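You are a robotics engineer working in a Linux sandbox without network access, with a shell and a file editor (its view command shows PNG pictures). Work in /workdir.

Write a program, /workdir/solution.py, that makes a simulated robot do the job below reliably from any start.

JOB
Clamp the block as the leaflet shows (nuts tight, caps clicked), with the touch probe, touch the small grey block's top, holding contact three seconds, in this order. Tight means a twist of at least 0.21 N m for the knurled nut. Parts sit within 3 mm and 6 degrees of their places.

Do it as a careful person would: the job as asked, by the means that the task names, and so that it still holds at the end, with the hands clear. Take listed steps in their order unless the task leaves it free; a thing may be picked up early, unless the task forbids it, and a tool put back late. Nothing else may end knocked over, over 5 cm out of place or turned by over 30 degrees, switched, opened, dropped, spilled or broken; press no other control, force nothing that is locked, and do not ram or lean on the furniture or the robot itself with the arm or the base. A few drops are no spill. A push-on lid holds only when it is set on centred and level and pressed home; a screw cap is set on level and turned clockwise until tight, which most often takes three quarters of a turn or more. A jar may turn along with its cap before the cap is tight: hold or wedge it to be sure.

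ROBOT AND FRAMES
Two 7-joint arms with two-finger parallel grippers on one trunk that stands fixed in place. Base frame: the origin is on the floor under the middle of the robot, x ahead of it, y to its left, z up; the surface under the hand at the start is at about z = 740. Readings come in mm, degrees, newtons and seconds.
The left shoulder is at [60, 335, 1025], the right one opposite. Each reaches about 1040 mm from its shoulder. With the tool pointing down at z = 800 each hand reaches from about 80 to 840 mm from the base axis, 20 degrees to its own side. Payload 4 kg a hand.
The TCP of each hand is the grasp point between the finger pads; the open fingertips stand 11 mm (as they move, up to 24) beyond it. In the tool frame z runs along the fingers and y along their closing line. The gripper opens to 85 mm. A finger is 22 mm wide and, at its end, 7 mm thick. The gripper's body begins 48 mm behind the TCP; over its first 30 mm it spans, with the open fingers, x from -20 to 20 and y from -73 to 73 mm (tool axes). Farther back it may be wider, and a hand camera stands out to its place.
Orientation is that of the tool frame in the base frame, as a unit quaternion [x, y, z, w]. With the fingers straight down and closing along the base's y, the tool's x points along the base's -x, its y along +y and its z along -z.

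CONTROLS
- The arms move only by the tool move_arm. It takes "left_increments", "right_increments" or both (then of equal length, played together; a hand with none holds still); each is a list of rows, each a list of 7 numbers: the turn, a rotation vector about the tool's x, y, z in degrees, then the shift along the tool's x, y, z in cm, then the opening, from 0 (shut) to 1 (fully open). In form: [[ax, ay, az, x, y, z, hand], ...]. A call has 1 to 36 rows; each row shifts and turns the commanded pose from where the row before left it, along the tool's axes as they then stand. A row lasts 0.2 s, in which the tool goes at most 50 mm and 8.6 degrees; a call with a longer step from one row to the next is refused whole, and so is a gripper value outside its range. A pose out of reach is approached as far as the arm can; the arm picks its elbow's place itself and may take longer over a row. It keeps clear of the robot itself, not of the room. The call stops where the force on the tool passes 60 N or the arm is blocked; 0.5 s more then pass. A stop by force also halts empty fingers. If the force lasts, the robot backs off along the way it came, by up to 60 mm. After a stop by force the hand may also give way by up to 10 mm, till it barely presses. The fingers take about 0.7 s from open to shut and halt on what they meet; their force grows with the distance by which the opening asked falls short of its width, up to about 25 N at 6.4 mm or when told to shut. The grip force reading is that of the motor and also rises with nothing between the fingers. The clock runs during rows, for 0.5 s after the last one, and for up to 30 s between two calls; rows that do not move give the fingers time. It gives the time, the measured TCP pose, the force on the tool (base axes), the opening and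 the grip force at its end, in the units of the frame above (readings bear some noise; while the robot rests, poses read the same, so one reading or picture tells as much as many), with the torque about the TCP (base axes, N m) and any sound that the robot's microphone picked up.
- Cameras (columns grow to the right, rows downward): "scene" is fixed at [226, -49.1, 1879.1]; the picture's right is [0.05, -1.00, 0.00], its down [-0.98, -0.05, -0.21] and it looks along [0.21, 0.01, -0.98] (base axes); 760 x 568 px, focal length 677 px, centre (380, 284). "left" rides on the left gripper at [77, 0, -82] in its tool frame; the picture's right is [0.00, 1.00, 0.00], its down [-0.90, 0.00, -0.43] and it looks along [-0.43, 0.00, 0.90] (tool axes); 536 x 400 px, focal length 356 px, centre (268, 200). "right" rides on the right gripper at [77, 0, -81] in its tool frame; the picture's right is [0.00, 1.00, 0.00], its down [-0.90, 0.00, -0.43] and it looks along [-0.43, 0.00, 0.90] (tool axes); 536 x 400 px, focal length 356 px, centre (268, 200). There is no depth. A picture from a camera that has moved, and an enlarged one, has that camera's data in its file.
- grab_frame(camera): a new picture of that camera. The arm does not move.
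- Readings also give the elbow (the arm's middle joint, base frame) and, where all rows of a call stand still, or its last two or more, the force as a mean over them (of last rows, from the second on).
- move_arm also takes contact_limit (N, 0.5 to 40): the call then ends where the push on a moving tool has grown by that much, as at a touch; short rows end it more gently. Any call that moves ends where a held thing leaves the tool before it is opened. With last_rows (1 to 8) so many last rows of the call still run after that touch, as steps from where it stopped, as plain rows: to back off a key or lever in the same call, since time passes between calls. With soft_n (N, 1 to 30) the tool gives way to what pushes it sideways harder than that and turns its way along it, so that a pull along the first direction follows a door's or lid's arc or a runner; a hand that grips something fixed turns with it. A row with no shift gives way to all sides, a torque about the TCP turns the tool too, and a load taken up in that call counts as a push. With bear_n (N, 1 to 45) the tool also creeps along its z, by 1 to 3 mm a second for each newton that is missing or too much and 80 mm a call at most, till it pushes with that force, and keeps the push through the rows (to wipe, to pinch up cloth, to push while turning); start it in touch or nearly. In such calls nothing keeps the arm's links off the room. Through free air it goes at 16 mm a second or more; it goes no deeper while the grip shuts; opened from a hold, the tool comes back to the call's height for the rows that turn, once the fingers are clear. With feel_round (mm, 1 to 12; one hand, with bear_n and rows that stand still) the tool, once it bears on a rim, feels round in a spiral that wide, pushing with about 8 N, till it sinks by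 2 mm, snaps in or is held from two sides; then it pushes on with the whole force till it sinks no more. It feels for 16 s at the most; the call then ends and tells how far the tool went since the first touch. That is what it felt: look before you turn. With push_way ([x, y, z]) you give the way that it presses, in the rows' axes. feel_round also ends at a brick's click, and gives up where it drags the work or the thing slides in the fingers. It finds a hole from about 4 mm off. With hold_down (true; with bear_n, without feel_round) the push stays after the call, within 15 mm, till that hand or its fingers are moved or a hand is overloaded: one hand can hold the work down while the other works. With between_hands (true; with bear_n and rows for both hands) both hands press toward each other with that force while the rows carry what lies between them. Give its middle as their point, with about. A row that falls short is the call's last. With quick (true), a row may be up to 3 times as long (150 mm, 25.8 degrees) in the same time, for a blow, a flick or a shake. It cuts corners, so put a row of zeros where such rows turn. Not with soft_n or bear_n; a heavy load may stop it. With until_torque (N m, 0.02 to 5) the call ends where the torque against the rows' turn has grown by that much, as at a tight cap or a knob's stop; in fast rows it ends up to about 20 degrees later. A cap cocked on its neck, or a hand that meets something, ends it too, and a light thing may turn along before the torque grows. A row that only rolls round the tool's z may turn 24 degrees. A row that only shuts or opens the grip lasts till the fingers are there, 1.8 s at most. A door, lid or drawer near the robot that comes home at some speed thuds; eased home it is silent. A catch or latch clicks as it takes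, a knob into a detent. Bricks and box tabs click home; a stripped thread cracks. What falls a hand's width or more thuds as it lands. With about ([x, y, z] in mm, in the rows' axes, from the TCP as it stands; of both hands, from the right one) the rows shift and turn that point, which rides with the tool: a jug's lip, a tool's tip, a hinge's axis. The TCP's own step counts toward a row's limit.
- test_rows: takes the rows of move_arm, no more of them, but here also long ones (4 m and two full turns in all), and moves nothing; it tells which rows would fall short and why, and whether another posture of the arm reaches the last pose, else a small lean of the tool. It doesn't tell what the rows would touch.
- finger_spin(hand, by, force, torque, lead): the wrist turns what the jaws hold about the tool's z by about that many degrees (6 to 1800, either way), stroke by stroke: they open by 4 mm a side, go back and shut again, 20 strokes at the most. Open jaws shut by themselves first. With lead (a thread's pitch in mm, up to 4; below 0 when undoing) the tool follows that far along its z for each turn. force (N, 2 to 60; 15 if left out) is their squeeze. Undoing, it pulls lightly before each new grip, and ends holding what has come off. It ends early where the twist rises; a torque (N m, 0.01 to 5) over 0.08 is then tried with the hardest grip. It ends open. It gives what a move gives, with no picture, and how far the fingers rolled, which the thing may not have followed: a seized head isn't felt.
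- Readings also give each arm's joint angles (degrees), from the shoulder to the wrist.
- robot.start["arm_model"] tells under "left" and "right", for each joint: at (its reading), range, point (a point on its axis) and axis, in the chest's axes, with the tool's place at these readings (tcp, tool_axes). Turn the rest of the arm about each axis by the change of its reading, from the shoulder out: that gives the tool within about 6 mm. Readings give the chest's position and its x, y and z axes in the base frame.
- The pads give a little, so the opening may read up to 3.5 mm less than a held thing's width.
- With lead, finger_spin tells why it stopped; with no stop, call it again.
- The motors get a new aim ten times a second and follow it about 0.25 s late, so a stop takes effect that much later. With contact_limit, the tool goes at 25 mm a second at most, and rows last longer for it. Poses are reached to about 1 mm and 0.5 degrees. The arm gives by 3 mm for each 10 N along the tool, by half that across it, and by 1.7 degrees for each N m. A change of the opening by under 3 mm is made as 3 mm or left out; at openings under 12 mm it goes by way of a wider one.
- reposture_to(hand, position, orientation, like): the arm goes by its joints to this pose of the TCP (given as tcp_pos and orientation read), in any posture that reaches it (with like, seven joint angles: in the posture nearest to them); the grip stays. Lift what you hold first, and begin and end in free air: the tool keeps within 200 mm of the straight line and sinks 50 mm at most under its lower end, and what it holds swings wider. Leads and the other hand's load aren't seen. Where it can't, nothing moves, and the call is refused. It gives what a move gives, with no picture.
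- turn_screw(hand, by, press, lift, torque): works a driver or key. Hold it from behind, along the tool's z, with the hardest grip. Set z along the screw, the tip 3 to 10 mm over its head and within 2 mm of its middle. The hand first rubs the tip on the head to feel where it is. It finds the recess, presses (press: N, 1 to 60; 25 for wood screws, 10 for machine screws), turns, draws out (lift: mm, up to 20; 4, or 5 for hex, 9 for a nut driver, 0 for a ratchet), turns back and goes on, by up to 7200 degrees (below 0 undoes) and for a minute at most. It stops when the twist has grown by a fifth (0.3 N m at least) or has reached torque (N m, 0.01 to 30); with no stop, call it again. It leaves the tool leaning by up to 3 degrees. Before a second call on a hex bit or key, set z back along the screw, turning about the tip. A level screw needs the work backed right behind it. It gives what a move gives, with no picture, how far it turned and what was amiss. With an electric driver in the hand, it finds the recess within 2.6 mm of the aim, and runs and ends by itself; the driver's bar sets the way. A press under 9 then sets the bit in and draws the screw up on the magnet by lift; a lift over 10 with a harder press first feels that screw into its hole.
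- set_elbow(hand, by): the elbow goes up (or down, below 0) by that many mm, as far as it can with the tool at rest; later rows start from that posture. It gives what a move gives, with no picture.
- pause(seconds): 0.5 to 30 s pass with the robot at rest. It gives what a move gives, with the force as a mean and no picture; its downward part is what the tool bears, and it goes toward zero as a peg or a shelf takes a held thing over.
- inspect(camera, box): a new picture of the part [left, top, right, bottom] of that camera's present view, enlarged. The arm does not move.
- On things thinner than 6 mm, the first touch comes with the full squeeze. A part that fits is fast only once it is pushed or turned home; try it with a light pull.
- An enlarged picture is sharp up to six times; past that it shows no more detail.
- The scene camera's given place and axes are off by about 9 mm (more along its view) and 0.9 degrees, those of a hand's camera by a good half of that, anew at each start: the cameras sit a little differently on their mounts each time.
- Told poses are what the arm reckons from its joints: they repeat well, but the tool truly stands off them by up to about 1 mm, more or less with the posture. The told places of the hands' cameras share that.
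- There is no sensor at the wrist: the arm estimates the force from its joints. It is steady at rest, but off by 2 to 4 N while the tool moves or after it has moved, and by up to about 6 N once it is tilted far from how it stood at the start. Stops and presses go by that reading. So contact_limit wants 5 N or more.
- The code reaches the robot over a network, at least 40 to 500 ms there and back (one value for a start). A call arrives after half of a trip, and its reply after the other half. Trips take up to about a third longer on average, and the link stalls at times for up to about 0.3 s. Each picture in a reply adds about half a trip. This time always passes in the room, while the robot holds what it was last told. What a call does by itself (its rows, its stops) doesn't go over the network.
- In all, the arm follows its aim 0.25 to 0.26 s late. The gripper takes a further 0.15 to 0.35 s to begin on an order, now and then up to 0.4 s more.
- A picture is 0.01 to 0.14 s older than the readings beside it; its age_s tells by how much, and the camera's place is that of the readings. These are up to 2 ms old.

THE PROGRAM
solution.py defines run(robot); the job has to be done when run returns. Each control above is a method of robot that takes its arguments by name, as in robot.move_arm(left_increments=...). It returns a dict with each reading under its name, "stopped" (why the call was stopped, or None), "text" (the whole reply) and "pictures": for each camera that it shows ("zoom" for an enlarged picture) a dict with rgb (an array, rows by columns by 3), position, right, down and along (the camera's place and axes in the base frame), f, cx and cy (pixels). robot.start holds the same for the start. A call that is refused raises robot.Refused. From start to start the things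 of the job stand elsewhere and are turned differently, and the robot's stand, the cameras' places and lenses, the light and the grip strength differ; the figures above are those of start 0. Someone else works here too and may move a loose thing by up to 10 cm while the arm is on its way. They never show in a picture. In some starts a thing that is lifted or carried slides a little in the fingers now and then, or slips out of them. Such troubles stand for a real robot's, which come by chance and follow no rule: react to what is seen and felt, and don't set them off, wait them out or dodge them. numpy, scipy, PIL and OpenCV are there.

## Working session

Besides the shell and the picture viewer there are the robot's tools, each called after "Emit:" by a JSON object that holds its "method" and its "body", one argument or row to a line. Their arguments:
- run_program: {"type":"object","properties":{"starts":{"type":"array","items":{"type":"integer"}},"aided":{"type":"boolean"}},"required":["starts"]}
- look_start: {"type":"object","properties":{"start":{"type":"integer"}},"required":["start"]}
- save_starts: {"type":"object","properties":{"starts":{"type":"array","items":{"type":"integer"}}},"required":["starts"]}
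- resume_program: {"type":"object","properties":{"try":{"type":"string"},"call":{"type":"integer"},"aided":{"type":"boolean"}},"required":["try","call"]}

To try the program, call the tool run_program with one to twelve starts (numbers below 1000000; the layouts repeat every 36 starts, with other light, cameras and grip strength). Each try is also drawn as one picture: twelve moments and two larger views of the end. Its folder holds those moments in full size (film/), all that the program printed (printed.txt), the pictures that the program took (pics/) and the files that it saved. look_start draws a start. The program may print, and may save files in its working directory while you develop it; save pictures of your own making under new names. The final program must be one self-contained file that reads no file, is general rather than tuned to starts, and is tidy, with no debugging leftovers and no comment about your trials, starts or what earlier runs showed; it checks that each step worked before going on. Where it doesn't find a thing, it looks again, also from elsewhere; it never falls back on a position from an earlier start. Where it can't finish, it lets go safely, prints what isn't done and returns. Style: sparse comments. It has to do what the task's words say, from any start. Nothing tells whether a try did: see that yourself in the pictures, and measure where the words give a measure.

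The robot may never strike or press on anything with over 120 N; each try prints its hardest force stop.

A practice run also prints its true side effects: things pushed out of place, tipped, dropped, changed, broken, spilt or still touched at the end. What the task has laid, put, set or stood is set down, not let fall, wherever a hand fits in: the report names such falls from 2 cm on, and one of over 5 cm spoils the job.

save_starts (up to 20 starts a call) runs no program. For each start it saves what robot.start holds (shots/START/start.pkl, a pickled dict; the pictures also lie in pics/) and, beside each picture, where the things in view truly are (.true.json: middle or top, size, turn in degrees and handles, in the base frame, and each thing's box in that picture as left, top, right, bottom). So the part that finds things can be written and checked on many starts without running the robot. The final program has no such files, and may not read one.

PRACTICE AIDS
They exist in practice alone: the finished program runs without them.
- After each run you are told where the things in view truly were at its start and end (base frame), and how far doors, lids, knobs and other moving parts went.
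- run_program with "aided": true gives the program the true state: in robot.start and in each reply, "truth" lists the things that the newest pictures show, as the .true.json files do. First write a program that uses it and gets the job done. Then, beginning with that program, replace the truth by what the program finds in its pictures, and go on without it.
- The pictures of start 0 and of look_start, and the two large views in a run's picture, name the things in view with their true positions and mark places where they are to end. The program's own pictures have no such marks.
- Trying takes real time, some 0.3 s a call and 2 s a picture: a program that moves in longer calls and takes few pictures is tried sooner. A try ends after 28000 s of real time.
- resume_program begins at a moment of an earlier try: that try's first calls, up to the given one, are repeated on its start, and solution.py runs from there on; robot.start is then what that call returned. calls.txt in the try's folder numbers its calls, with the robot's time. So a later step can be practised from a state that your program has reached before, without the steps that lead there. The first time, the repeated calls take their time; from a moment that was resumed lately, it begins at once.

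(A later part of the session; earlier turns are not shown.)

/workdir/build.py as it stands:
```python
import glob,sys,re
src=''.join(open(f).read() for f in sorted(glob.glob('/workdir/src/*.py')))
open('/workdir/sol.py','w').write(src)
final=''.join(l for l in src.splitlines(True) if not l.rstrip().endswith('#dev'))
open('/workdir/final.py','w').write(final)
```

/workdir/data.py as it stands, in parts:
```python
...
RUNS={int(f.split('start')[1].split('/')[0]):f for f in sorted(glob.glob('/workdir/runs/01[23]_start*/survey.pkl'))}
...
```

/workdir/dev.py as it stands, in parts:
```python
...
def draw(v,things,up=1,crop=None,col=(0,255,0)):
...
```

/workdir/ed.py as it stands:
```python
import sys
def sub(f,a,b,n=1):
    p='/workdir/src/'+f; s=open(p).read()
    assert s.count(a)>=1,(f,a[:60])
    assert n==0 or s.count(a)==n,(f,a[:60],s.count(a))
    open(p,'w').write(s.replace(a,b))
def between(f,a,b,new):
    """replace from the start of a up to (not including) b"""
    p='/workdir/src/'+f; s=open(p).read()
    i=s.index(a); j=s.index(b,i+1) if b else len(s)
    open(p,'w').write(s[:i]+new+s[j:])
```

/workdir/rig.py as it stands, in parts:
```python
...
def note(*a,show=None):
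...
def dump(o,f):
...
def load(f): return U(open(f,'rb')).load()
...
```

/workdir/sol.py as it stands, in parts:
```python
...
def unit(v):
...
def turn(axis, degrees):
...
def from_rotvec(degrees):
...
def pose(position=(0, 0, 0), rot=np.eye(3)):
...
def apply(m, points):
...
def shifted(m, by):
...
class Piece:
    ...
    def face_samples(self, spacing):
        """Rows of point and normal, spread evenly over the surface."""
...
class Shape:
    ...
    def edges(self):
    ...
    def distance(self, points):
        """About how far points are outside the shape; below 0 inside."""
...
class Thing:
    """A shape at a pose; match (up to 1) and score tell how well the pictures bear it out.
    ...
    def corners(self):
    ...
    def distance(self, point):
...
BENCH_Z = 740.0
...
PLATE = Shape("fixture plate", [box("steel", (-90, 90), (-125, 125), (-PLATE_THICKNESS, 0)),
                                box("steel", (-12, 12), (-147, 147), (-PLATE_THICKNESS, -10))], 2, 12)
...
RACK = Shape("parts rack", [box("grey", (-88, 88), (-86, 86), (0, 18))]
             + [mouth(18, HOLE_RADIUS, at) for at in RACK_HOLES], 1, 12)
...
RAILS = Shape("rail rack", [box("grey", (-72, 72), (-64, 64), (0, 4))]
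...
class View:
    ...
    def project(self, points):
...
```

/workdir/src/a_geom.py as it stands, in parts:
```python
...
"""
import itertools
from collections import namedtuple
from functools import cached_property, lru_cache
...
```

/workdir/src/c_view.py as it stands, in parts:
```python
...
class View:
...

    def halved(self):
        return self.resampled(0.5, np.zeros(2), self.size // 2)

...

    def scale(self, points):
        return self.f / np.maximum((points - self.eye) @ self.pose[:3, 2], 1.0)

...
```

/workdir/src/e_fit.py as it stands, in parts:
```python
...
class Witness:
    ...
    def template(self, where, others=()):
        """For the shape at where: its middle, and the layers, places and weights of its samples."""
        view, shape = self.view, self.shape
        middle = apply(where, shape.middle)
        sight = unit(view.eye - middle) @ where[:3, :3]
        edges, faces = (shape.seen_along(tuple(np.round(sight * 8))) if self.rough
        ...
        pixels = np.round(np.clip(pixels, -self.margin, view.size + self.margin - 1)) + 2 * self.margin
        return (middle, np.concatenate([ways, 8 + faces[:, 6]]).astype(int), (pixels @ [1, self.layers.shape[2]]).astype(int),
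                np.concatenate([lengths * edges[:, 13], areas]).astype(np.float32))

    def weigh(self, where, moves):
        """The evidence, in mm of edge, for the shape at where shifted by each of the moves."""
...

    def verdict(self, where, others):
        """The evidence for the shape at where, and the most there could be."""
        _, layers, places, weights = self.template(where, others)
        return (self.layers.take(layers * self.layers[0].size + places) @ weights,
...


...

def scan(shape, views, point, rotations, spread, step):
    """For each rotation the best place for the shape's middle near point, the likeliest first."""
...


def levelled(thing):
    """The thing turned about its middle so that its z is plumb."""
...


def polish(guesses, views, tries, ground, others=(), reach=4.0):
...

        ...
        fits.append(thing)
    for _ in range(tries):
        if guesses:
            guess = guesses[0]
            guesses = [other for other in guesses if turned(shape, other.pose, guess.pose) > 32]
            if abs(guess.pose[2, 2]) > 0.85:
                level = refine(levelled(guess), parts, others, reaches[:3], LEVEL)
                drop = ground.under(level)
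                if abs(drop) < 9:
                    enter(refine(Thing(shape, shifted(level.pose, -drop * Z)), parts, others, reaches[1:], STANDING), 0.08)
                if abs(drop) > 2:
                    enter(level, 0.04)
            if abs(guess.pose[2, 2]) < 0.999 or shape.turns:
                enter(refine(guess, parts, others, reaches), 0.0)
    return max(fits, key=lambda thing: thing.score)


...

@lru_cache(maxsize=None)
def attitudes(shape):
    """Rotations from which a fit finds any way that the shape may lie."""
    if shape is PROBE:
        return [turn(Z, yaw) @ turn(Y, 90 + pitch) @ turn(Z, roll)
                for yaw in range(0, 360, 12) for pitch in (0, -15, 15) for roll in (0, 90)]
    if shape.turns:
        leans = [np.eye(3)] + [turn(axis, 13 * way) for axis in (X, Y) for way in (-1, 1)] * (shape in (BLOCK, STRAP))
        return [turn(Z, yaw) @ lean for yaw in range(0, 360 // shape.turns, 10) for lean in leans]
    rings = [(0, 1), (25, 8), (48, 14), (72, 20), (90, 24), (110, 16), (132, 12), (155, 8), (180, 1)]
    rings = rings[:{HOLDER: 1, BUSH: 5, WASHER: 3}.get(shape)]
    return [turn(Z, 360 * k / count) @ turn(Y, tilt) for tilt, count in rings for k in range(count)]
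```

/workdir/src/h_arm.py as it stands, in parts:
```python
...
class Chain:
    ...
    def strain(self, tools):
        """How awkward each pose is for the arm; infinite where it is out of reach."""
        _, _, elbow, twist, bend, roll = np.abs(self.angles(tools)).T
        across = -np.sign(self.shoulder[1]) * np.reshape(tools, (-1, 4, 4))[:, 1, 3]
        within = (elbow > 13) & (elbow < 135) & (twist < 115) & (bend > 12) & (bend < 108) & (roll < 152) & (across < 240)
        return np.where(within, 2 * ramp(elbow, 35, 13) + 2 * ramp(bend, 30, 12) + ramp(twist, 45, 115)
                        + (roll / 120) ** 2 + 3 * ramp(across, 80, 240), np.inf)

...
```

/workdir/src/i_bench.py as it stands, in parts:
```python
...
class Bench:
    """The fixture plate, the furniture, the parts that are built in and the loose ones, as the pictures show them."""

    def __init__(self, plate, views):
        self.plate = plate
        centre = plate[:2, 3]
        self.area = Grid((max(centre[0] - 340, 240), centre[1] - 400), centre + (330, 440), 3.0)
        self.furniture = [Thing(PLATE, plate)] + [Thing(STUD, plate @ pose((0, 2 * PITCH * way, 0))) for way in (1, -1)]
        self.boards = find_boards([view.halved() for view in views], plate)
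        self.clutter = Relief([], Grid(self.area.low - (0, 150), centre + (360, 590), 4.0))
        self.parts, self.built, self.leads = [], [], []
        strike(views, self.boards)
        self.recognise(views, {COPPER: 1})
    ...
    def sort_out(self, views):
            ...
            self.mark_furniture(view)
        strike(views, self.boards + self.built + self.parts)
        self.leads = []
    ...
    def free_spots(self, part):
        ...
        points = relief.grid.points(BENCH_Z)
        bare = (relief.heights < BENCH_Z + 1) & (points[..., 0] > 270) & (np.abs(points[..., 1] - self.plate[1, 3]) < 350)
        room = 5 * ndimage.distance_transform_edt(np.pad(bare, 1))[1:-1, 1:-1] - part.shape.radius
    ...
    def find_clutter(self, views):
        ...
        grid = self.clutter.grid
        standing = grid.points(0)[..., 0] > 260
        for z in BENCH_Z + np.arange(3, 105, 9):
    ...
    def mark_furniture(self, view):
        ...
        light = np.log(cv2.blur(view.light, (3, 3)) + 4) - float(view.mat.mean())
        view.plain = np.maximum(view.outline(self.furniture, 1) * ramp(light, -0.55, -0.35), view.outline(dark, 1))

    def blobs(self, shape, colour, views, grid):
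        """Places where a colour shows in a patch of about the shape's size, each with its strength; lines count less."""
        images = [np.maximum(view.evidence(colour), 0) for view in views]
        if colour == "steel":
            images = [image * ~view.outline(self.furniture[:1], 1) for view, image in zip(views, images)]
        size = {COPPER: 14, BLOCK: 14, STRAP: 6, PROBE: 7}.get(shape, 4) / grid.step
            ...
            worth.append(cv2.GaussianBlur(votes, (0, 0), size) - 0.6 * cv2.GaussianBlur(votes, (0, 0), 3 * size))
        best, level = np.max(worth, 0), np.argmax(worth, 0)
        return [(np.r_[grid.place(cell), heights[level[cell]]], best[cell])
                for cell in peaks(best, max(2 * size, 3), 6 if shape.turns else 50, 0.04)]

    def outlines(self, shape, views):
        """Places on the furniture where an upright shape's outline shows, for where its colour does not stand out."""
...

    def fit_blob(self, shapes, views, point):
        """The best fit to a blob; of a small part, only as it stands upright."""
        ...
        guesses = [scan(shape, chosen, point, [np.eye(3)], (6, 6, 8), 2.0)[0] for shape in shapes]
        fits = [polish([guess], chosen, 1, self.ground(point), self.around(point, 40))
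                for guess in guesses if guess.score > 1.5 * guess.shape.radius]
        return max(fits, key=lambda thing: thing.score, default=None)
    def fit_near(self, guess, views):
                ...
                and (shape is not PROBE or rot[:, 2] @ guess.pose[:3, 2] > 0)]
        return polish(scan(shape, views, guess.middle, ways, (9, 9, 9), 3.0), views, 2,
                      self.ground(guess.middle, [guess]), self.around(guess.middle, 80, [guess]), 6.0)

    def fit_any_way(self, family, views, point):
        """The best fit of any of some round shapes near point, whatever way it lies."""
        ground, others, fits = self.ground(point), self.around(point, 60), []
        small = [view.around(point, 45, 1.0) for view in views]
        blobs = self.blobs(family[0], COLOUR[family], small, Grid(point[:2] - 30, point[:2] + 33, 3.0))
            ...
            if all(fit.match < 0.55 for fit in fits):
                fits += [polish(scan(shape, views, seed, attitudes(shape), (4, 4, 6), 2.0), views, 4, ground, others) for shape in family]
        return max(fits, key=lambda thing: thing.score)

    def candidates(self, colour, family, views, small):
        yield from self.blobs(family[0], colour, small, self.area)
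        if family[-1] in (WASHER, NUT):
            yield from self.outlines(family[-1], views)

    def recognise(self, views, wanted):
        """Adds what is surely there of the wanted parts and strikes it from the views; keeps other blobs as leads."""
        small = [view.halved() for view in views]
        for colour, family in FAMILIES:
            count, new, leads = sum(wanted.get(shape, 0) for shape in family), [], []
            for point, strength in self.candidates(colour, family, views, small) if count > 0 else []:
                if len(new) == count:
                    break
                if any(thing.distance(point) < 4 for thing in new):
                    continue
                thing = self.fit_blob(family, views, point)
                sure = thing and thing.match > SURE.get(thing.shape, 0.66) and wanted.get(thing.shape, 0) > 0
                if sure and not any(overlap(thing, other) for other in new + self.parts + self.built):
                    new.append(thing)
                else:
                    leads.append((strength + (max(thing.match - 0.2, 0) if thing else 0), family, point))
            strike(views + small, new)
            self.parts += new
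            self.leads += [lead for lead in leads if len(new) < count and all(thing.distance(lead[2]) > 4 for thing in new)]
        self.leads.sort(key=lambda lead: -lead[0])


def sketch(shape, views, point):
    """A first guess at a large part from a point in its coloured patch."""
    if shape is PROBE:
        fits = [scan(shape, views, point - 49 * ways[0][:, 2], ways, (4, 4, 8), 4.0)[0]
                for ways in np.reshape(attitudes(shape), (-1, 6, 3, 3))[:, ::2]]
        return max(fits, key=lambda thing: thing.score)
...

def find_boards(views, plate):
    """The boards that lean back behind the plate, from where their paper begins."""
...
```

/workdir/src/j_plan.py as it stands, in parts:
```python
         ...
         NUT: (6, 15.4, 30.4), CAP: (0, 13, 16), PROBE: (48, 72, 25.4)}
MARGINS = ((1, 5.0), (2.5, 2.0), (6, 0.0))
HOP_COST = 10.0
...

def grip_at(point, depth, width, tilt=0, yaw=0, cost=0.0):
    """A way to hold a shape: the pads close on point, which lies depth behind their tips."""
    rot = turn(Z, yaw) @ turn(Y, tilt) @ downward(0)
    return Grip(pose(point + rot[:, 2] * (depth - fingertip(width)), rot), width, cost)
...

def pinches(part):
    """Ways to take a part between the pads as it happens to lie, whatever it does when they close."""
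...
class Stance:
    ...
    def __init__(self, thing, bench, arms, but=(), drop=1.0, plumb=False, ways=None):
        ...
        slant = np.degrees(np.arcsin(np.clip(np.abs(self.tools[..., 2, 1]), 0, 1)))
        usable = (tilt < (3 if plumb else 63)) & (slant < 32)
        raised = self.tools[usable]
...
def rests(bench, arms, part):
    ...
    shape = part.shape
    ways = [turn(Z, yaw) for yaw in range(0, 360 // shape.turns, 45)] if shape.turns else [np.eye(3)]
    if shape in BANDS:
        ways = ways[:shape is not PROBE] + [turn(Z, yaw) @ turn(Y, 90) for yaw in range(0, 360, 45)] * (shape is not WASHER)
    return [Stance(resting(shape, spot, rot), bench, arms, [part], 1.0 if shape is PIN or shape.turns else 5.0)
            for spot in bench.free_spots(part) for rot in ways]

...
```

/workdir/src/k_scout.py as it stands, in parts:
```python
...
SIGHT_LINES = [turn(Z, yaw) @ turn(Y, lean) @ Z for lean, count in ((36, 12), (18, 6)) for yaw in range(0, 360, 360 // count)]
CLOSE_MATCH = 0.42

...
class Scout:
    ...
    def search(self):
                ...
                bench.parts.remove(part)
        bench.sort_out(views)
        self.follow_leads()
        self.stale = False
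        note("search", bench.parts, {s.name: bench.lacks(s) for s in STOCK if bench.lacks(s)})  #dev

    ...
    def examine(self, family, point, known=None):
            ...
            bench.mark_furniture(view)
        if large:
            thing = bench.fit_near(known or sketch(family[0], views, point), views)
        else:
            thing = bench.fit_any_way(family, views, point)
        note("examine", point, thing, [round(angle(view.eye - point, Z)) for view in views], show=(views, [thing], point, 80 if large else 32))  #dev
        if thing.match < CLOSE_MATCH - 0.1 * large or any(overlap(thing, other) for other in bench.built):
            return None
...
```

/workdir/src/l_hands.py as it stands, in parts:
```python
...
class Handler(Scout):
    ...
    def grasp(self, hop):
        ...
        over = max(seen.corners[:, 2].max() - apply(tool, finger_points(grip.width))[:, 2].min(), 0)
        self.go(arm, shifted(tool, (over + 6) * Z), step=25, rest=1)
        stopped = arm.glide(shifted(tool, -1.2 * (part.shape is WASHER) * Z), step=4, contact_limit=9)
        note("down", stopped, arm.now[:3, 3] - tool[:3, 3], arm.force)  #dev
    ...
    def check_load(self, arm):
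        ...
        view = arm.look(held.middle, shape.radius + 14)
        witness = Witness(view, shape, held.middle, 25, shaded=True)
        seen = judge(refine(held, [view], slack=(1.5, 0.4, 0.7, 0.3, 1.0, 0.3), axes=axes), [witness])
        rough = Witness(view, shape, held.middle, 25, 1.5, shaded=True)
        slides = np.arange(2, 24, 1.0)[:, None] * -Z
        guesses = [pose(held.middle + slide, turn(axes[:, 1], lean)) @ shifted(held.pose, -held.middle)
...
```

```bash
cd /workdir && python3 - <<'E'
from ed import *
between('e_fit.py','    def weigh(self, where, moves):','    def verdict(','''    def shifts(self, point, moves):
        """The unlike shifts in the layers that some moves from point make, and which of them each move makes."""
        shifts = np.round(np.clip(self.view.project(point + moves) - self.view.project(point), -self.margin, self.margin))
        return np.unique((shifts @ [1, self.layers.shape[2]]).astype(int), return_inverse=True)

    def weigh(self, where, shifts, same):
        """The evidence, in mm of edge, for the shape at where after each move."""
        layers, places, weights = self.template(where)
        return (self.layers.take(layers * self.layers[0].size + places + shifts[:, None]) @ weights)[same]

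''')
sub('e_fit.py','_, layers, places, weights = self.template(where, others)','layers, places, weights = self.template(where, others)')
sub('e_fit.py','"""For the shape at where: its middle, and the layers, places and weights of its samples."""','"""The layers, places and weights of the shape\'s samples, with the shape at where."""')
sub('e_fit.py','''        middle = apply(where, shape.middle)
        sight = unit(view.eye - middle) @ where[:3, :3]''','''        sight = unit(view.eye - apply(where, shape.middle)) @ where[:3, :3]''')
sub('e_fit.py','return (middle, np.concatenate([ways,','return (np.concatenate([ways,')
between('e_fit.py','def scan(','def levelled(','''def scan(shape, views, point, rotations, spread, step, allowed=None):
    """For each rotation the best of the allowed places for the shape's middle near point, the likeliest first."""
    witnesses = [Witness(view, shape, point, max(spread) + 2, step) for view in views]
    moves = np.stack(np.meshgrid(*[np.arange(-(r // step), r // step + 1) * step for r in spread]), -1).reshape(-1, 3)
    moves = moves[allowed(point + moves)] if allowed else moves
    shifts = [witness.shifts(point, moves) for witness in witnesses]
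    found = []
    for rot in rotations if len(moves) else []:
        where = pose(point - rot @ shape.middle, rot)
        score = sum(witness.weigh(where, *shift) for witness, shift in zip(witnesses, shifts)) / len(views)
        found.append(Thing(shape, shifted(where, moves[score.argmax()])))
        found[-1].score = score.max()
    return likeliest(found)


def likeliest(things):
    return sorted(things, key=lambda thing: -thing.score)


def unlike(things, count, degrees, distance=np.inf):
    """The first so many things that differ from each other by that turn or that distance."""
    kept = []
    for thing in things:
        if len(kept) < count and all(turned(thing.shape, thing.pose, other.pose) > degrees
                                     or np.linalg.norm(thing.middle - other.middle) > distance for other in kept):
            kept.append(thing)
    return kept


''')
sub('e_fit.py','''    for _ in range(tries):
        if guesses:
            guess = guesses[0]
            guesses = [other for other in guesses if turned(shape, other.pose, guess.pose) > 32]
            if abs(guess.pose[2, 2]) > 0.85:
                level = refine(levelled(guess), parts, others, reaches[:3], LEVEL)
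                drop = ground.under(level)
                if abs(drop) < 9:
                    enter(refine(Thing(shape, shifted(level.pose, -drop * Z)), parts, others, reaches[1:], STANDING), 0.08)
                if abs(drop) > 2:
                    enter(level, 0.04)
            if abs(guess.pose[2, 2]) < 0.999 or shape.turns:
                enter(refine(guess, parts, others, reaches), 0.0)
''','''    for guess in unlike(guesses, tries, 32):
        if abs(guess.pose[2, 2]) > 0.85:
            level = refine(levelled(guess), parts, others, reaches[:3], LEVEL)
            drop = ground.under(level)
            if abs(drop) < 9:
                enter(refine(Thing(shape, shifted(level.pose, -drop * Z)), parts, others, reaches[1:], STANDING), 0.08)
            if abs(drop) > 2:
                enter(level, 0.04)
        if abs(guess.pose[2, 2]) < 0.999 or shape.turns:
            enter(refine(guess, parts, others, reaches), 0.0)
''')
open('src/e_fit.py','a').write('''

@lru_cache(maxsize=None)
def tumbles(shape):
    """Rotations near to any way that a large part may have fallen."""
    tilts = np.arange(0, 91 if shape is COPPER else 181, 18)
    rolls = np.arange(0, 360 / shape.turns, 60 if shape is PROBE else 18)
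    return [turn(Z, yaw) @ turn(Y, tilt) @ turn(Z, roll - yaw) for tilt in tilts for roll in rolls
            for yaw in np.linspace(0, 360, max(1, round(20 * np.sin(np.radians(tilt)))), endpoint=False)]


def wobbles(rot, degrees):
    """A rotation, and that rotation turned either way about each axis."""
    return [from_rotvec(np.array(by)) @ rot for by in itertools.product((0, -degrees, degrees), repeat=3)]
''')
E
python3 build.py; cat > t21.py <<'E'
from rig import *
import json,glob
def pics(run,nums,job):
    V=[]
    for f in sorted(glob.glob(f'runs/{run}/pics/*.json')):
        n,side=os.path.basename(f)[:-5].split('_')
        if int(n) in nums and side!='zoom':
            d=json.load(open(f)); d['rgb']=cv2.imread(f[:-4]+'png')[...,::-1]; v=View(d); v.gap=85.0
            V.append(job.arms[side=='right'].adopt(v))
    return V
if __name__=='__main__':
    job,_=load('runs/016_start9/c340.pkl'); B=job.bench
    V=pics('016_start9',range(396,442),job)
    B.parts=[p for p in B.parts if p.shape is not BLOCK]
    for v in V: B.mark_furniture(v)
    for p0 in ([595,-19,785],[530,10,785]):
      p0=np.array(p0,float)
      ch=[V[2],V[3],V[4]]
      t=time.process_time()
      G=likeliest([g for x in (-30,30) for y in (-30,30) for g in scan(BLOCK,ch,p0+(x,y,0),tumbles(BLOCK),(36,36,24),6.0)[:60]])
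      G=unlike(G,16,25,25); print(time.process_time()-t,len(tumbles(BLOCK)))
      H=[scan(BLOCK,ch,g.middle,wobbles(g.pose[:3,:3],9),(9,9,9),3.0)[0] for g in G]
      for g,h in zip(G,H): print(g,round(g.score),h,round(h.score))
      H=likeliest(H); print(time.process_time()-t)
      best=polish(H,ch,3,B.ground(H[0].middle),B.around(H[0].middle,80),6.0); print(best,time.process_time()-t)
    tile([draw(v,[best],crop=(best.middle,90,400)) for v in ch],'v/a.png',3)
E
python3 t21.py
```

```text
13.557512427999999 1280
<block [559.0, -37.0, 791.0] t90 h108 m1.00> 51 <block [559.0, -40.0, 794.0] t87 h108 m1.00> 90
<block [565.0, -49.0, 785.0] t162 h-66 m1.00> 19 <block [571.0, -46.0, 782.0] t156 h-69 m1.00> 32
<block [559.0, -37.0, 803.0] t72 h108 m1.00> 6 <block [559.0, -40.0, 797.0] t82 h112 m1.00> 30
<block [553.0, -43.0, 761.0] t162 h-76 m1.00> 5 <block [559.0, -46.0, 770.0] t163 h-69 m1.00> -1
<block [553.0, -7.0, 761.0] t162 h-85 m1.00> 3 <block [547.0, -10.0, 752.0] t155 h-81 m1.00> 11
<block [571.0, -25.0, 791.0] t180 h90 m1.00> 2 <block [565.0, -31.0, 782.0] t167 h99 m1.00> 1
<block [565.0, -13.0, 785.0] t162 h107 m1.00> -1 <block [565.0, -19.0, 779.0] t162 h107 m1.00> 8
<block [649.0, -19.0, 761.0] t90 h90 m1.00> -3 <block [652.0, -25.0, 761.0] t98 h87 m1.00> -11
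<block [565.0, -37.0, 785.0] t17 h109 m1.00> -4 <block [568.0, -31.0, 794.0] t17 h109 m1.00> -27
<block [541.0, -1.0, 773.0] t162 h-85 m1.00> -7 <block [544.0, -10.0, 782.0] t149 h-79 m1.00> -17
<block [661.0, -19.0, 761.0] t162 h90 m1.00> -9 <block [661.0, -22.0, 755.0] t153 h90 m1.00> -8
<block [649.0, -55.0, 761.0] t90 h90 m1.00> -10 <block [652.0, -52.0, 761.0] t98 h92 m1.00> -2
<block [535.0, -7.0, 761.0] t144 h100 m1.00> -11 <block [529.0, -7.0, 752.0] t146 h91 m1.00> 27
<block [559.0, -31.0, 803.0] t90 h107 m1.00> -13 <block [559.0, -34.0, 803.0] t87 h106 m1.00> 3
<block [553.0, -37.0, 791.0] t162 h107 m1.00> -14 <block [559.0, -46.0, 788.0] t167 h107 m1.00> 46
<block [571.0, -19.0, 779.0] t144 h114 m1.00> -15 <block [565.0, -16.0, 779.0] t156 h107 m1.00> 13
14.399478555000002
<block [558.8, -40.1, 793.4] t88 h107 m0.34> 14.842469852
13.014671174999998 1280
<block [560.0, -38.0, 797.0] t90 h108 m1.00> 54 <block [560.0, -41.0, 794.0] t87 h108 m1.00> 79
<block [572.0, -44.0, 797.0] t162 h-66 m1.00> 27 <block [563.0, -41.0, 794.0] t172 h-74 m1.00> 22
<block [560.0, -38.0, 809.0] t72 h108 m1.00> 12 <block [563.0, -44.0, 800.0] t82 h112 m1.00> 21
<block [548.0, -38.0, 761.0] t162 h-76 m1.00> 4 <block [551.0, -44.0, 758.0] t153 h-75 m1.00> -5
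<block [554.0, 4.0, 761.0] t180 h90 m1.00> 2 <block [548.0, 10.0, 755.0] t180 h90 m1.00> -3
<block [566.0, -32.0, 779.0] t162 h-76 m1.00> 2 <block [560.0, -32.0, 782.0] t173 h-78 m1.00> 30
<block [560.0, -38.0, 803.0] t90 h107 m1.00> 1 <block [560.0, -41.0, 800.0] t87 h106 m1.00> -7
<block [464.0, -56.0, 809.0] t90 h72 m1.00> -1 <block [455.0, -65.0, 815.0] t90 h63 m1.00> 14
<block [464.0, -56.0, 809.0] t90 h54 m1.00> -2 <block [455.0, -65.0, 809.0] t91 h50 m1.00> 12
<block [464.0, -56.0, 809.0] t90 h-150 m1.00> -7 <block [455.0, -65.0, 818.0] t94 h40 m1.00> 5
<block [566.0, -38.0, 791.0] t17 h109 m1.00> -10 <block [569.0, -32.0, 797.0] t17 h109 m1.00> -19
<block [536.0, -44.0, 761.0] t126 h-75 m1.00> -10 <block [527.0, -44.0, 752.0] t132 h-76 m1.00> -1
<block [464.0, -56.0, 809.0] t90 h144 m1.00> -10 <block [458.0, -62.0, 818.0] t88 h-135 m1.00> -5
<block [464.0, -56.0, 809.0] t108 h-157 m1.00> -11 <block [455.0, -62.0, 818.0] t105 h164 m1.00> 0
<block [464.0, -56.0, 809.0] t108 h-92 m1.00> -11 <block [455.0, -65.0, 818.0] t108 h-108 m1.00> 3
<block [536.0, 10.0, 761.0] t144 h89 m1.00> -11 <block [527.0, 10.0, 752.0] t144 h89 m1.00> 24
13.812150466
<block [558.8, -40.1, 793.3] t88 h107 m0.33> 14.165347588999998
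```

```bash
cd /workdir && python3 - <<'E'
from ed import *
sub('a_geom.py','import itertools\n','import copy\nimport itertools\n')
sub('c_view.py','''    def halved(self):''','''    def without(self, things):
        """The view with some more things struck from it."""
        view = copy.copy(self) if things else self
        view.free = self.free * ~self.outline(things, 1)
        return view

    def halved(self):''')
sub('e_fit.py','rings = rings[:{HOLDER: 1, BUSH: 5, WASHER: 3}.get(shape)]','rings = rings[:5] if shape in (BUSH, WASHER) else rings')
sub('i_bench.py','''        self.parts, self.built, self.leads = [], [], []
''','''        self.parts, self.built, self.leads, self.thorough = [], [], [], False
''')
sub('i_bench.py','''as the pictures show them."""

    def __init__(self, plate, views):''','''as the pictures show them.

    Once it is thorough, it reckons with parts that have fallen any way up.
    """

    def __init__(self, plate, views):''')
sub('i_bench.py','strike(views, self.boards + self.built + self.parts)','strike(views, self.boards + self.parts)')
sub('i_bench.py','''        view.plain = np.maximum(view.outline(self.furniture, 1) * ramp''','''        grey = self.furniture + [thing for thing in self.built if thing.shape is BLOCK]
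        view.plain = np.maximum(view.outline(grey, 1) * ramp''')
sub('i_bench.py','''            images = [image * ~view.outline(self.furniture[:1], 1) for view, image in zip(views, images)]''','''            images = [image * ~view.outline(self.furniture[:1] + self.built, 1) for view, image in zip(views, images)]''')
sub('i_bench.py','''        best, level = np.max(worth, 0), np.argmax(worth, 0)
''','''        best, level = np.max(worth, 0), np.argmax(worth, 0)
        if colour not in HUES:
            best *= 0.2 + 0.8 * ramp(grid.points(0)[..., 0], 255, 290)
''')
between('i_bench.py','    def outlines(self','    def fit_blob(','''    def scan_over(self, shape, views, point, ways, spread, step):
        """A scan of the places near point where the shape is neither sunk in something nor in mid-air."""
        low, high = self.ground(point), self.relief(point, 120, 3.0).widened(shape.radius / 2)
        return scan(shape, views, point, ways, spread, step,
                    lambda at: (at[:, 2] > low.at(at) - 1) & (at[:, 2] < high.at(at) + 0.8 * shape.radius + 3))

    def outlines(self, shape, views):
        """Places on and beside the furniture where a shape's outline shows, for where its colour does not stand out."""
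        ways = (tumbles if shape.turns else attitudes)(shape) if self.thorough else [np.eye(3)]
        found = []
        for top in [thing for thing in self.furniture if thing.shape in (PLATE, RACK, RAILS)]:
            half = top.shape.pieces[0].corners.max(0)
            for x, y in itertools.product(*[np.linspace(12 - end, end - 12, int(end / 32) + 2) for end in half[:2]]):
                point = apply(top.pose, (x, y, half[2] + shape.radius))
                chosen = best_views(views, point, 30, 3 if shape.turns else 4)
                spread = (30, 30, 48 if self.built else 24)
                found += self.scan_over(shape, chosen, point, ways, spread, 6.0 if shape.turns else 2.0)[:1] if chosen else []
        for guess in unlike(likeliest(found), 6, np.inf, shape.radius):
            chosen = best_views(views, guess.middle, 0.6 * shape.radius, 4)
            if chosen:
                fit = self.fit_rough([guess], chosen) if shape.turns else self.fit_among([guess], chosen, 1)
                yield fit.middle, 0.05 + 2 * max(fit.match - 0.2, 0)

    def fit_among(self, guesses, views, tries, but=()):
        point, large = guesses[0].middle, guesses[0].shape.turns > 0
        return polish(guesses, views, tries, self.ground(point, but), self.around(point, 80 if large else 60, but), 6.0 if large else 4.0)

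    def fit_rough(self, guesses, views):
        """The best fit of a large part from rough guesses."""
        better = [scan(guess.shape, views, guess.middle, wobbles(guess.pose[:3, :3], 9), (9, 9, 9), 3.0)[0] for guess in guesses]
        return likeliest(self.fit_among([guess], views, 1) for guess in likeliest(better)[:5])[0]

    def fit_tumbled(self, shape, views, point):
        """The best fit of a large part near point, whatever way it lies."""
        places = [point + (x, y, 10) for x in (-24, 24) for y in (-24, 24)]
        guesses = [guess for place in places for guess in self.scan_over(shape, views, place, tumbles(shape), (25, 25, 35), 5.0)[:60]]
        return self.fit_rough(unlike(likeliest(guesses), 16, 25, 25), views)

''')
sub('i_bench.py','''        fits = [polish([guess], chosen, 1, self.ground(point), self.around(point, 40))
                for guess in guesses if guess.score > 1.5 * guess.shape.radius]''','''        fits = [self.fit_among([guess], chosen, 1) for guess in guesses if guess.score > 1.5 * guess.shape.radius]''')
sub('i_bench.py','''        return polish(scan(shape, views, guess.middle, ways, (9, 9, 9), 3.0), views, 2,
                      self.ground(guess.middle, [guess]), self.around(guess.middle, 80, [guess]), 6.0)
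''','''        return self.fit_among(scan(shape, views, guess.middle, ways, (9, 9, 9), 3.0), views, 2, [guess])

    def fit_large(self, shape, views, point, known):
        fit = self.fit_near(known or sketch(shape, views, point), views)
        if self.thorough and (fit.match < 0.5 or shape is STRAP):
            return likeliest([fit, self.fit_tumbled(shape, views, point)])[0]
        return fit
''')
sub('i_bench.py','''        ground, others, fits = self.ground(point), self.around(point, 60), []
        small = [view.around(point, 45, 1.0) for view in views]''','''        small, fits = [view.around(point, 45, 1.0) for view in views], []''')
sub('i_bench.py','''fits += [polish(scan(shape, views, seed, attitudes(shape), (4, 4, 6), 2.0), views, 4, ground, others) for shape in family]
        return max(fits, key=lambda thing: thing.score)''','''fits += [self.fit_among(scan(shape, views, seed, attitudes(shape), (4, 4, 6), 2.0), views, 4) for shape in family]
        return likeliest(fits)[0]''')
between('i_bench.py','    def candidates(','def sketch(','''    def candidates(self, colour, family, views, small):
        yield from self.blobs(family[0], colour, small, self.area)
        for shape in family:
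            if self.lacks(shape) and (shape in (WASHER, NUT) or self.thorough and colour not in HUES):
                yield from self.outlines(shape, views)

    def recognise(self, views, wanted):
        """Adds what is surely there of the wanted parts and strikes it from the views; keeps other blobs as leads."""
        halves = [view.halved() for view in views]
        for colour, family in FAMILIES:
            count, known, leads = sum(wanted.get(shape, 0) for shape in family), len(self.parts), []
            if count <= 0:
                continue
            alike = [thing for thing in self.built if COLOUR[FAMILY[thing.shape]] == colour]
            own, small = ([view.without(alike) for view in group] for group in (views, halves))
            for point, strength in self.candidates(colour, family, own, small):
                if all(thing.distance(point) > 4 for thing in self.parts[known:]):
                    thing = self.fit_blob(family, own, point)
                    sure = thing and thing.match > SURE.get(thing.shape, 0.66) and self.lacks(thing.shape) > 0
                    if sure and not any(overlap(thing, other) for other in self.parts + self.built):
                        self.parts.append(thing)
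                    else:
                        leads.append((strength + (max(thing.match - 0.2, 0) if thing else 0), family, point))
                if len(self.parts) == known + count:
                    leads = []
                    break
            strike(views + halves, self.parts[known:])
            self.leads += [lead for lead in leads if all(thing.distance(lead[2]) > 4 for thing in self.parts[known:])]
        self.leads.sort(key=lambda lead: -lead[0])


''')
sub('i_bench.py','''        return max(fits, key=lambda thing: thing.score)
    level =''','''        return likeliest(fits)[0]
    level =''')
sub('e_fit.py','    return max(fits, key=lambda thing: thing.score)','    return likeliest(fits)[0]')
sub('k_scout.py','''        if large:
            thing = bench.fit_near(known or sketch(family[0], views, point), views)
        else:
            thing = bench.fit_any_way(family, views, point)
''','''        thing = bench.fit_large(family[0], views, point, known) if large else bench.fit_any_way(family, views, point)
''')
sub('k_scout.py','thing.match < CLOSE_MATCH - 0.1 * large or','thing.match < CLOSE_MATCH.get(thing.shape, 0.42) or')
sub('k_scout.py','CLOSE_MATCH = 0.42','CLOSE_MATCH = {BLOCK: 0.24, PROBE: 0.3, COPPER: 0.3, STRAP: 0.32}')
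sub('k_scout.py','''        bench.sort_out(views)
        self.follow_leads()
        self.stale = False
''','''        known, bench.thorough = len(bench.parts), True
        bench.sort_out(views)
        note("leads", bench.parts[known:], [(round(float(l[0]), 2), l[1][0].name[-5:], l[2].round().tolist()) for l in bench.leads[:6]], show=(views, [], bench.plate[:3, 3], 250))  #dev
        for part in bench.parts[known:]:
            self.examine(FAMILY[part.shape], part.middle, part)
        self.follow_leads()
        self.stale = False
''')
sub('h_arm.py','''        _, _, elbow, twist, bend, roll = np.abs(self.angles(tools)).T
        across = -np.sign(self.shoulder[1]) * np.reshape(tools, (-1, 4, 4))[:, 1, 3]
        within = (elbow > 13) & (elbow < 135) & (twist < 115) & (bend > 12) & (bend < 108) & (roll < 152) & (across < 240)
''','''        angles, inward = self.angles(tools), -np.sign(self.shoulder[1])
        elbow, twist, bend, roll = np.abs(angles[:, 2:]).T
        across = inward * np.reshape(tools, (-1, 4, 4))[:, 1, 3]
        within = ((inward * angles[:, 0] < 80) & (elbow > 13) & (elbow < 135) & (twist < 115) & (bend > 12) & (bend < 108)
                  & (roll < 152) & (across < 240))
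''')
# grips
sub('j_plan.py','''def grip_at(point, depth, width, tilt=0, yaw=0, cost=0.0):
    """A way to hold a shape: the pads close on point, which lies depth behind their tips."""
    rot = turn(Z, yaw) @ turn(Y, tilt) @ downward(0)''','''def grip_at(point, depth, width, tilt=0, yaw=0, cost=0.0, roll=0):
    """A way to hold a shape: the pads close on point, which lies depth behind their tips."""
    rot = turn(Z, yaw) @ turn(X, roll) @ turn(Y, tilt) @ downward(0)''')
between('j_plan.py','@lru_cache(maxsize=None)\ndef grips(','def pinches(','''def flat_grips(shape, width, points, depths, tilts, yaws, roll=0):
    """Grips on two opposite faces, where the pads bear well enough and the hand is clear of the shape."""
    surface = np.concatenate([piece.face_samples(1.2)[:, :3] for piece in shape.solids])
    hand = np.r_[fingers(width + 5).edges[:, :3], BODY_POINTS[BODY_POINTS[:, 2] > -125]]
    for point, depth, tilt, yaw in itertools.product(points, depths, tilts, yaws):
        grip = grip_at(np.array(point), depth, width, tilt, yaw, roll=roll)
        x, y, z = apply(inverse(grip.tool), surface).T
        under = (np.abs(x) < PAD_WIDTH / 2) & (z < fingertip(width))
        area = 1.2 ** 2 * min(np.sum(under & (np.abs(y - side * width / 2) < 0.05)) for side in (-1, 1))
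        if area > 25 and shape.distance(apply(grip.tool, hand)).min() > 1.5:
            yield grip._replace(cost=6 + 2.5 * shape.radius / area)


@lru_cache(maxsize=None)
def grips(shape):
    if shape in BANDS:
        return list(round_grips(shape))
    if shape is COPPER:
        return [grip_at((x, 0, 6), 5, 52, cost=abs(x) / 8) for x in range(-30, 31, 10)]
    if shape is STRAP:
        return [*(grip_at((x, 0, 11.8), 9.8 - abs(tilt) / 7, 22, tilt, yaw, abs(x + 4) / 8 + abs(tilt) / 10)
                  for x in (-28, -16, -4, 8) for tilt in range(-30, 31, 15) for yaw in (0, 180)),
                *flat_grips(shape, 22, [(x, 0, 6) for x in (-28, -12, 4)], (3,), range(135, 226, 15), (0, 180)),
                *flat_grips(shape, 12, [(x, 0, 5.9) for x in (-28, -12, 0)], (3,), range(0, 360, 15), (0, 180), 90),
                *flat_grips(shape, 78, [(-7, y, 2) for y in (-6, 0, 6)], (2, 6), range(0, 360, 15), (90, 270))]
    steep = [tilt for tilt in range(-135, 136, 15) if abs(tilt) > 30]
    return [grip for yaw, width in ((0, 20), (90, 40))
            for grip in (*(grip_at(58 * Z, 27, width, tilt, yaw, yaw / 30) for tilt in range(-30, 31, 15)),
                         *flat_grips(shape, width, (24 * Z, 32 * Z, 40 * Z), (6, 12), steep, (yaw,)))]


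''')
sub('j_plan.py','side * width / 2) < 0.05','side * width / 2) < 0.15')
sub('j_plan.py','(3 if plumb else 63)','(3 if plumb else 67)')
sub('j_plan.py','''    ways = [turn(Z, yaw) for yaw in range(0, 360 // shape.turns, 45)] if shape.turns else [np.eye(3)]
    if shape in BANDS:
        ways = ways[:shape is not PROBE] + [turn(Z, yaw) @ turn(Y, 90) for yaw in range(0, 360, 45)] * (shape is not WASHER)
    return [Stance(resting(shape, spot, rot), bench, arms, [part], 1.0 if shape is PIN or shape.turns else 5.0)
            for spot in bench.free_spots(part) for rot in ways]''','''    upright = range(0, 360 // shape.turns, 45) if shape.turns else [0]
    ways = [turn(Z, yaw) for yaw in upright if shape is not PROBE]
    if shape in BANDS or part.tilt > 40:
        ways += [turn(Z, yaw) @ rot for rot in LYING.get(shape, [turn(Y, 90)]) for yaw in range(0, 360, 45)]
    return [Stance(resting(shape, spot, rot), bench, arms, [part], 1.0 if shape in (PIN, PROBE, BLOCK, COPPER) else 6.0)
            for spot in bench.free_spots(part) for rot in ways]''')
sub('j_plan.py','MARGINS = ','''LYING = {BLOCK: [turn(X, 105.8), turn(Y, 125.5)], STRAP: [turn(X, roll) for roll in (90, 180, 270)], COPPER: [], WASHER: []}
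MARGINS = ''')
sub('l_hands.py','''        self.go(arm, shifted(tool, (over + 6) * Z), step=25, rest=1)
''','''        up = Z - tool[2, 1] * tool[:3, 1]
        self.go(arm, shifted(tool, (over + 6) * up / up[2]), step=25, rest=1)
''')
sub('l_hands.py','''        witness = Witness(view, shape, held.middle, 25, shaded=True)
''','''        witness = Witness(view, shape, held.middle, 25, shaded=True)
        if shape is PROBE:
            held = refine(held, [view], reaches=(5, 4, 3, 2), slack=(0, 0, 0, 0, 0, 15), axes=held.pose[:3, :3])
''')
E
python3 build.py; cat > t22.py <<'E'
from t21 import *
job,_=load('runs/016_start9/c340.pkl'); B=job.bench; B.thorough=True
V=pics('016_start9',range(396,442),job)
B.parts=[p for p in B.parts if p.shape not in (BLOCK,)]
t=time.process_time(); B.sort_out(V); print(time.process_time()-t,[(round(float(l[0]), 2), l[1][0].name[-5:], l[2].round().tolist()) for l in B.leads[:8]])
t=time.process_time(); b=B.fit_large(BLOCK,V[2:5],B.leads[0][2],None); print(b,time.process_time()-t)
t=time.process_time(); print([len(grips(s)) for s in STOCK],time.process_time()-t)
B.parts.append(b); seat=job.open_steps()[0][0]
t=time.process_time(); print(plan(B,job.arms,b,Stance(seat,B,job.arms,[b])),time.process_time()-t)
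dump((job,None),'v/j9.pkl')
E
python3 t22.py
```

```text
188.736107777 [(0.61, 'block', [579.0, 379.0, 789.0]), (0.36, 'block', [279.0, -269.0, 789.0]), (0.35, 'block', [282.0, -377.0, 789.0]), (0.34, 'block', [279.0, 61.0, 789.0]), (0.34, 'block', [279.0, 7.0, 789.0]), (0.33, 'block', [279.0, -161.0, 789.0]), (0.05, 'block', [630.0, 306.0, 828.0]), (0.05, 'block', [584.0, -210.0, 804.0])]
<block [636.3, 324.1, 754.9] t105 h159 m0.03> 27.34929015100002
[7, 84, 108, 514, 480, 464, 466, 466, 466, 456] 1.694418761999998
NO_HOP 0.9530659640000181
```

```bash
cd /workdir && cat > t23.py <<'E'
from data import *
for st in list(RUNS)[::2]:
    V,P,T=load(st); V=[v.halved() for v in V]
    g=Grid((100,P[1,3]-250),(400,P[1,3]+250),3.0)
    m=vote(V,[v.likeness('floor') for v in V],g,740).mean(1)
    print(st,P[:2,3].round(),g.place([np.argmax(m>0.45),0])[0],m[38:54].round(1), min(t['centre'][0] for t in T if t['name'] in ('locating pin','heel post','brass bush','thick washer','knurled nut','spatter cap','small strap clamp')))
E
python3 t23.py
```

```text
0 [545. -20.] 199.0 [0.9 0.9 0.9 0.9 0.9 0.9 0.9 0.9 0.9 0.9 0.9 0.9 0.9 0.9 0.9 0.9] 296.0
12 [544. -20.] 199.0 [0.9 0.9 0.9 0.9 0.9 0.9 0.9 0.9 0.9 0.9 0.9 0.9 0.9 0.9 0.9 0.9] 350.0
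14 [545.  81.] 199.0 [0.9 0.9 0.9 0.9 0.9 0.9 0.9 0.9 0.9 0.9 0.9 0.9 0.9 0.9 0.9 0.9] 294.0
18 [596.  80.] 253.0 [0.  0.  0.  0.  0.  0.  0.  0.  0.  0.  0.  0.  0.3 0.8 0.9 0.9] 372.0
6 [544.  79.] 202.0 [0.9 0.9 0.9 0.9 0.9 0.9 0.9 0.9 0.9 0.9 0.9 0.9 0.9 0.9 0.9 0.9] 320.0
8 [646. -19.] 304.0 [0. 0. 0. 0. 0. 0. 0. 0. 0. 0. 0. 0. 0. 0. 0. 0.] 367.0
19 [595. -19.] 253.0 [0.  0.  0.  0.  0.  0.  0.  0.  0.  0.  0.  0.1 0.4 0.8 0.9 0.9] 402.0
22 [595.  81.] 253.0 [0.  0.  0.  0.  0.  0.  0.  0.  0.  0.  0.  0.1 0.4 0.8 0.9 0.9] 370.0
28 [644. -20.] 301.0 [0. 0. 0. 0. 0. 0. 0. 0. 0. 0. 0. 0. 0. 0. 0. 0.] 449.0
31 [595. 132.] 253.0 [0.  0.  0.  0.  0.  0.  0.  0.  0.  0.  0.  0.  0.4 0.8 0.9 0.9] 396.0
34 [595.  31.] 250.0 [0.  0.  0.  0.  0.  0.  0.  0.  0.  0.  0.  0.1 0.6 0.8 0.9 0.9] 409.0
```

```bash
cd /workdir && python3 - <<'E'
from ed import *
sub('i_bench.py','''        self.area = Grid((max(centre[0] - 340, 240), centre[1] - 400), centre + (330, 440), 3.0)
''','''        halves = [view.halved() for view in views]
        self.front = find_front(halves, plate)
        self.area = Grid((self.front, centre[1] - 400), centre + (330, 440), 3.0)
''')
sub('i_bench.py','find_boards([view.halved() for view in views], plate)','find_boards(halves, plate)')
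sub('i_bench.py','(points[..., 0] > 270)','(points[..., 0] > max(self.front + 25, 270))')
sub('i_bench.py','standing = grid.points(0)[..., 0] > 260','standing = grid.points(0)[..., 0] > self.front + 15')
sub('i_bench.py','''        if colour not in HUES:
            best *= 0.2 + 0.8 * ramp(grid.points(0)[..., 0], 255, 290)
''','')
sub('i_bench.py','''        images = [np.maximum(view.evidence(colour), 0) for view in views]
''','''        images = [np.maximum(view.evidence(colour), 0) * view.behind(self.front + 3) for view in views]
''')
sub('c_view.py','''    def scale(self, points):''','''    def behind(self, x):
        """A mask of where the picture shows the bench's plane beyond x."""
        return self.at_height(np.indices(self.size).T, BENCH_Z)[..., 0] > x

    def scale(self, points):''')
sub('i_bench.py','''def find_boards(''','''def find_front(views, plate):
    """The x at which the bench begins."""
    grid = Grid(plate[:2, 3] - (480, 250), plate[:2, 3] + (-150, 250), 3.0)
    bare = vote(views, [view.likeness("floor") for view in views], grid, BENCH_Z).mean(1)
    return grid.place((np.argmax(ndimage.minimum_filter1d(bare, 9) > 0.45) - 4, 0))[0]


def find_boards(''')
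sub('i_bench.py','strike(views, self.boards + self.parts)','strike(views, self.boards + self.parts + [thing for thing in self.furniture if thing.shape is CAN])')
sub('i_bench.py','half[2] + shape.radius))','half[2] + min(shape.radius, 28)))')
E
python3 build.py; cat > t22.py <<'E'
from t21 import *
job,_=load('runs/016_start9/c340.pkl'); B=job.bench; B.thorough=True
V=pics('016_start9',range(396,442),job); B.front=find_front([v.halved() for v in V],B.plate); print(B.front)
B.parts=[p for p in B.parts if p.shape not in (BLOCK,)]
for v in V: B.mark_furniture(v)
for p in ([555,-45,786],[585,-20,786],[535,-65,786]):
    p=np.array(p,float)
    for n in (3,4):
      for step in (6.,8.):
        ch=best_views(V,p,30,n); t=time.process_time()
        G=B.scan_over(BLOCK,ch,p,tumbles(BLOCK),(32,32,48),step)[:2]
        f=B.fit_rough(G[:1],ch)
        print([V.index(c) for c in ch],step,[(g,round(g.score)) for g in G],f,round(time.process_time()-t,1))
E
python3 t22.py
```

```text
252.73827357481946
[3, 4, 14] 6.0 [(<block [561.0, -39.0, 792.0] t90 h108 m1.00>, 44), (<block [567.0, -51.0, 780.0] t162 h-66 m1.00>, 30)] <block [558.8, -40.2, 793.6] t88 h107 m0.31> 8.7
[3, 4, 14] 8.0 [(<block [571.0, -61.0, 786.0] t162 h-66 m1.00>, 17), (<block [563.0, -37.0, 802.0] t90 h108 m1.00>, 14)] <block [571.0, -64.6, 789.8] t153 h-66 m-0.09> 3.6
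[3, 4, 14, 10] 6.0 [(<block [561.0, -39.0, 792.0] t90 h108 m1.00>, 35), (<block [561.0, -39.0, 798.0] t90 h108 m1.00>, 21)] <block [558.7, -40.2, 793.4] t88 h107 m0.35> 9.2
[3, 4, 14, 10] 8.0 [(<block [563.0, -37.0, 786.0] t180 h108 m1.00>, 12), (<block [563.0, -37.0, 802.0] t90 h108 m1.00>, 7)] <block [560.2, -45.6, 786.3] t168 h109 m0.00> 6.4
[3, 4, 2] 6.0 [(<block [561.0, -44.0, 798.0] t90 h108 m1.00>, 36), (<block [561.0, -38.0, 804.0] t90 h108 m1.00>, 31)] <block [558.8, -40.2, 793.3] t88 h107 m0.34> 7.7
[3, 4, 2] 8.0 [(<block [561.0, -36.0, 802.0] t90 h108 m1.00>, 15), (<block [561.0, -28.0, 778.0] t162 h-76 m1.00>, 10)] <block [558.8, -40.1, 793.3] t88 h107 m0.33> 4.9
[3, 4, 2, 16] 6.0 [(<block [573.0, -50.0, 780.0] t162 h107 m1.00>, 28), (<block [561.0, -44.0, 798.0] t90 h108 m1.00>, 28)] <block [564.2, -39.7, 787.2] t180 h106 m0.02> 10.1
[3, 4, 2, 16] 8.0 [(<block [569.0, -44.0, 794.0] t162 h-66 m1.00>, 21), (<block [569.0, -44.0, 794.0] t144 h-67 m1.00>, 17)] <block [570.0, -46.7, 783.0] t155 h-67 m-0.01> 5.9
[3, 14, 10] 6.0 [(<block [565.0, -35.0, 786.0] t180 h108 m1.00>, 12), (<block [565.0, -47.0, 774.0] t162 h-66 m1.00>, 8)] <block [555.4, -36.9, 792.2] t164 h104 m-0.11> 7.1
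[3, 14, 10] 8.0 [(<block [559.0, -33.0, 810.0] t72 h96 m1.00>, 9), (<block [559.0, -33.0, 770.0] t180 h108 m1.00>, 6)] <block [560.6, -35.7, 798.6] t81 h102 m-0.03> 5.4
[3, 14, 10, 0] 6.0 [(<block [565.0, -35.0, 786.0] t180 h108 m1.00>, 16), (<block [559.0, -35.0, 792.0] t90 h108 m1.00>, 3)] <block [557.9, -37.6, 786.9] t172 h106 m-0.03> 8.4
[3, 14, 10, 0] 8.0 [(<block [559.0, -33.0, 770.0] t180 h108 m1.00>, 3), (<block [559.0, -33.0, 810.0] t72 h96 m1.00>, -10)] <block [560.4, -30.9, 784.6] t180 h105 m-0.05> 5.6
```

```bash
cd /workdir && cat > t24.py <<'E'
from t21 import *
job,_=load('runs/016_start9/c340.pkl'); B=job.bench; B.thorough=True
V=pics('016_start9',range(396,442),job)
for v in V: B.mark_furniture(v)
p=np.array([559,-40,793.]); ims=[]
for k in (2,3,4,14):
    w=Witness(V[k],BLOCK,p,20,6.0); v=w.view; ways=v.edge_ways(1.7); f=Witness(V[k],BLOCK,p,20,0).view
    hsv=np.dstack([(np.degrees(np.arctan2(ways[1],ways[0]))%360/2),np.full(ways[0].shape,255),255*np.hypot(*ways)]).astype(np.uint8)
    g=lambda a:np.dstack([np.clip(a,0,255).astype(np.uint8)]*3)
    for im in (f.rgb[...,::-1],g(127+127*f.evidence('grey')),g(127+127*f.tones[0]),cv2.cvtColor(hsv,cv2.COLOR_HSV2BGR)): ims.append(cv2.resize(im,(280,250),interpolation=cv2.INTER_NEAREST))
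tile(ims,'v/a.png',4)
E
python3 t24.py
```

```text
(no output)
```

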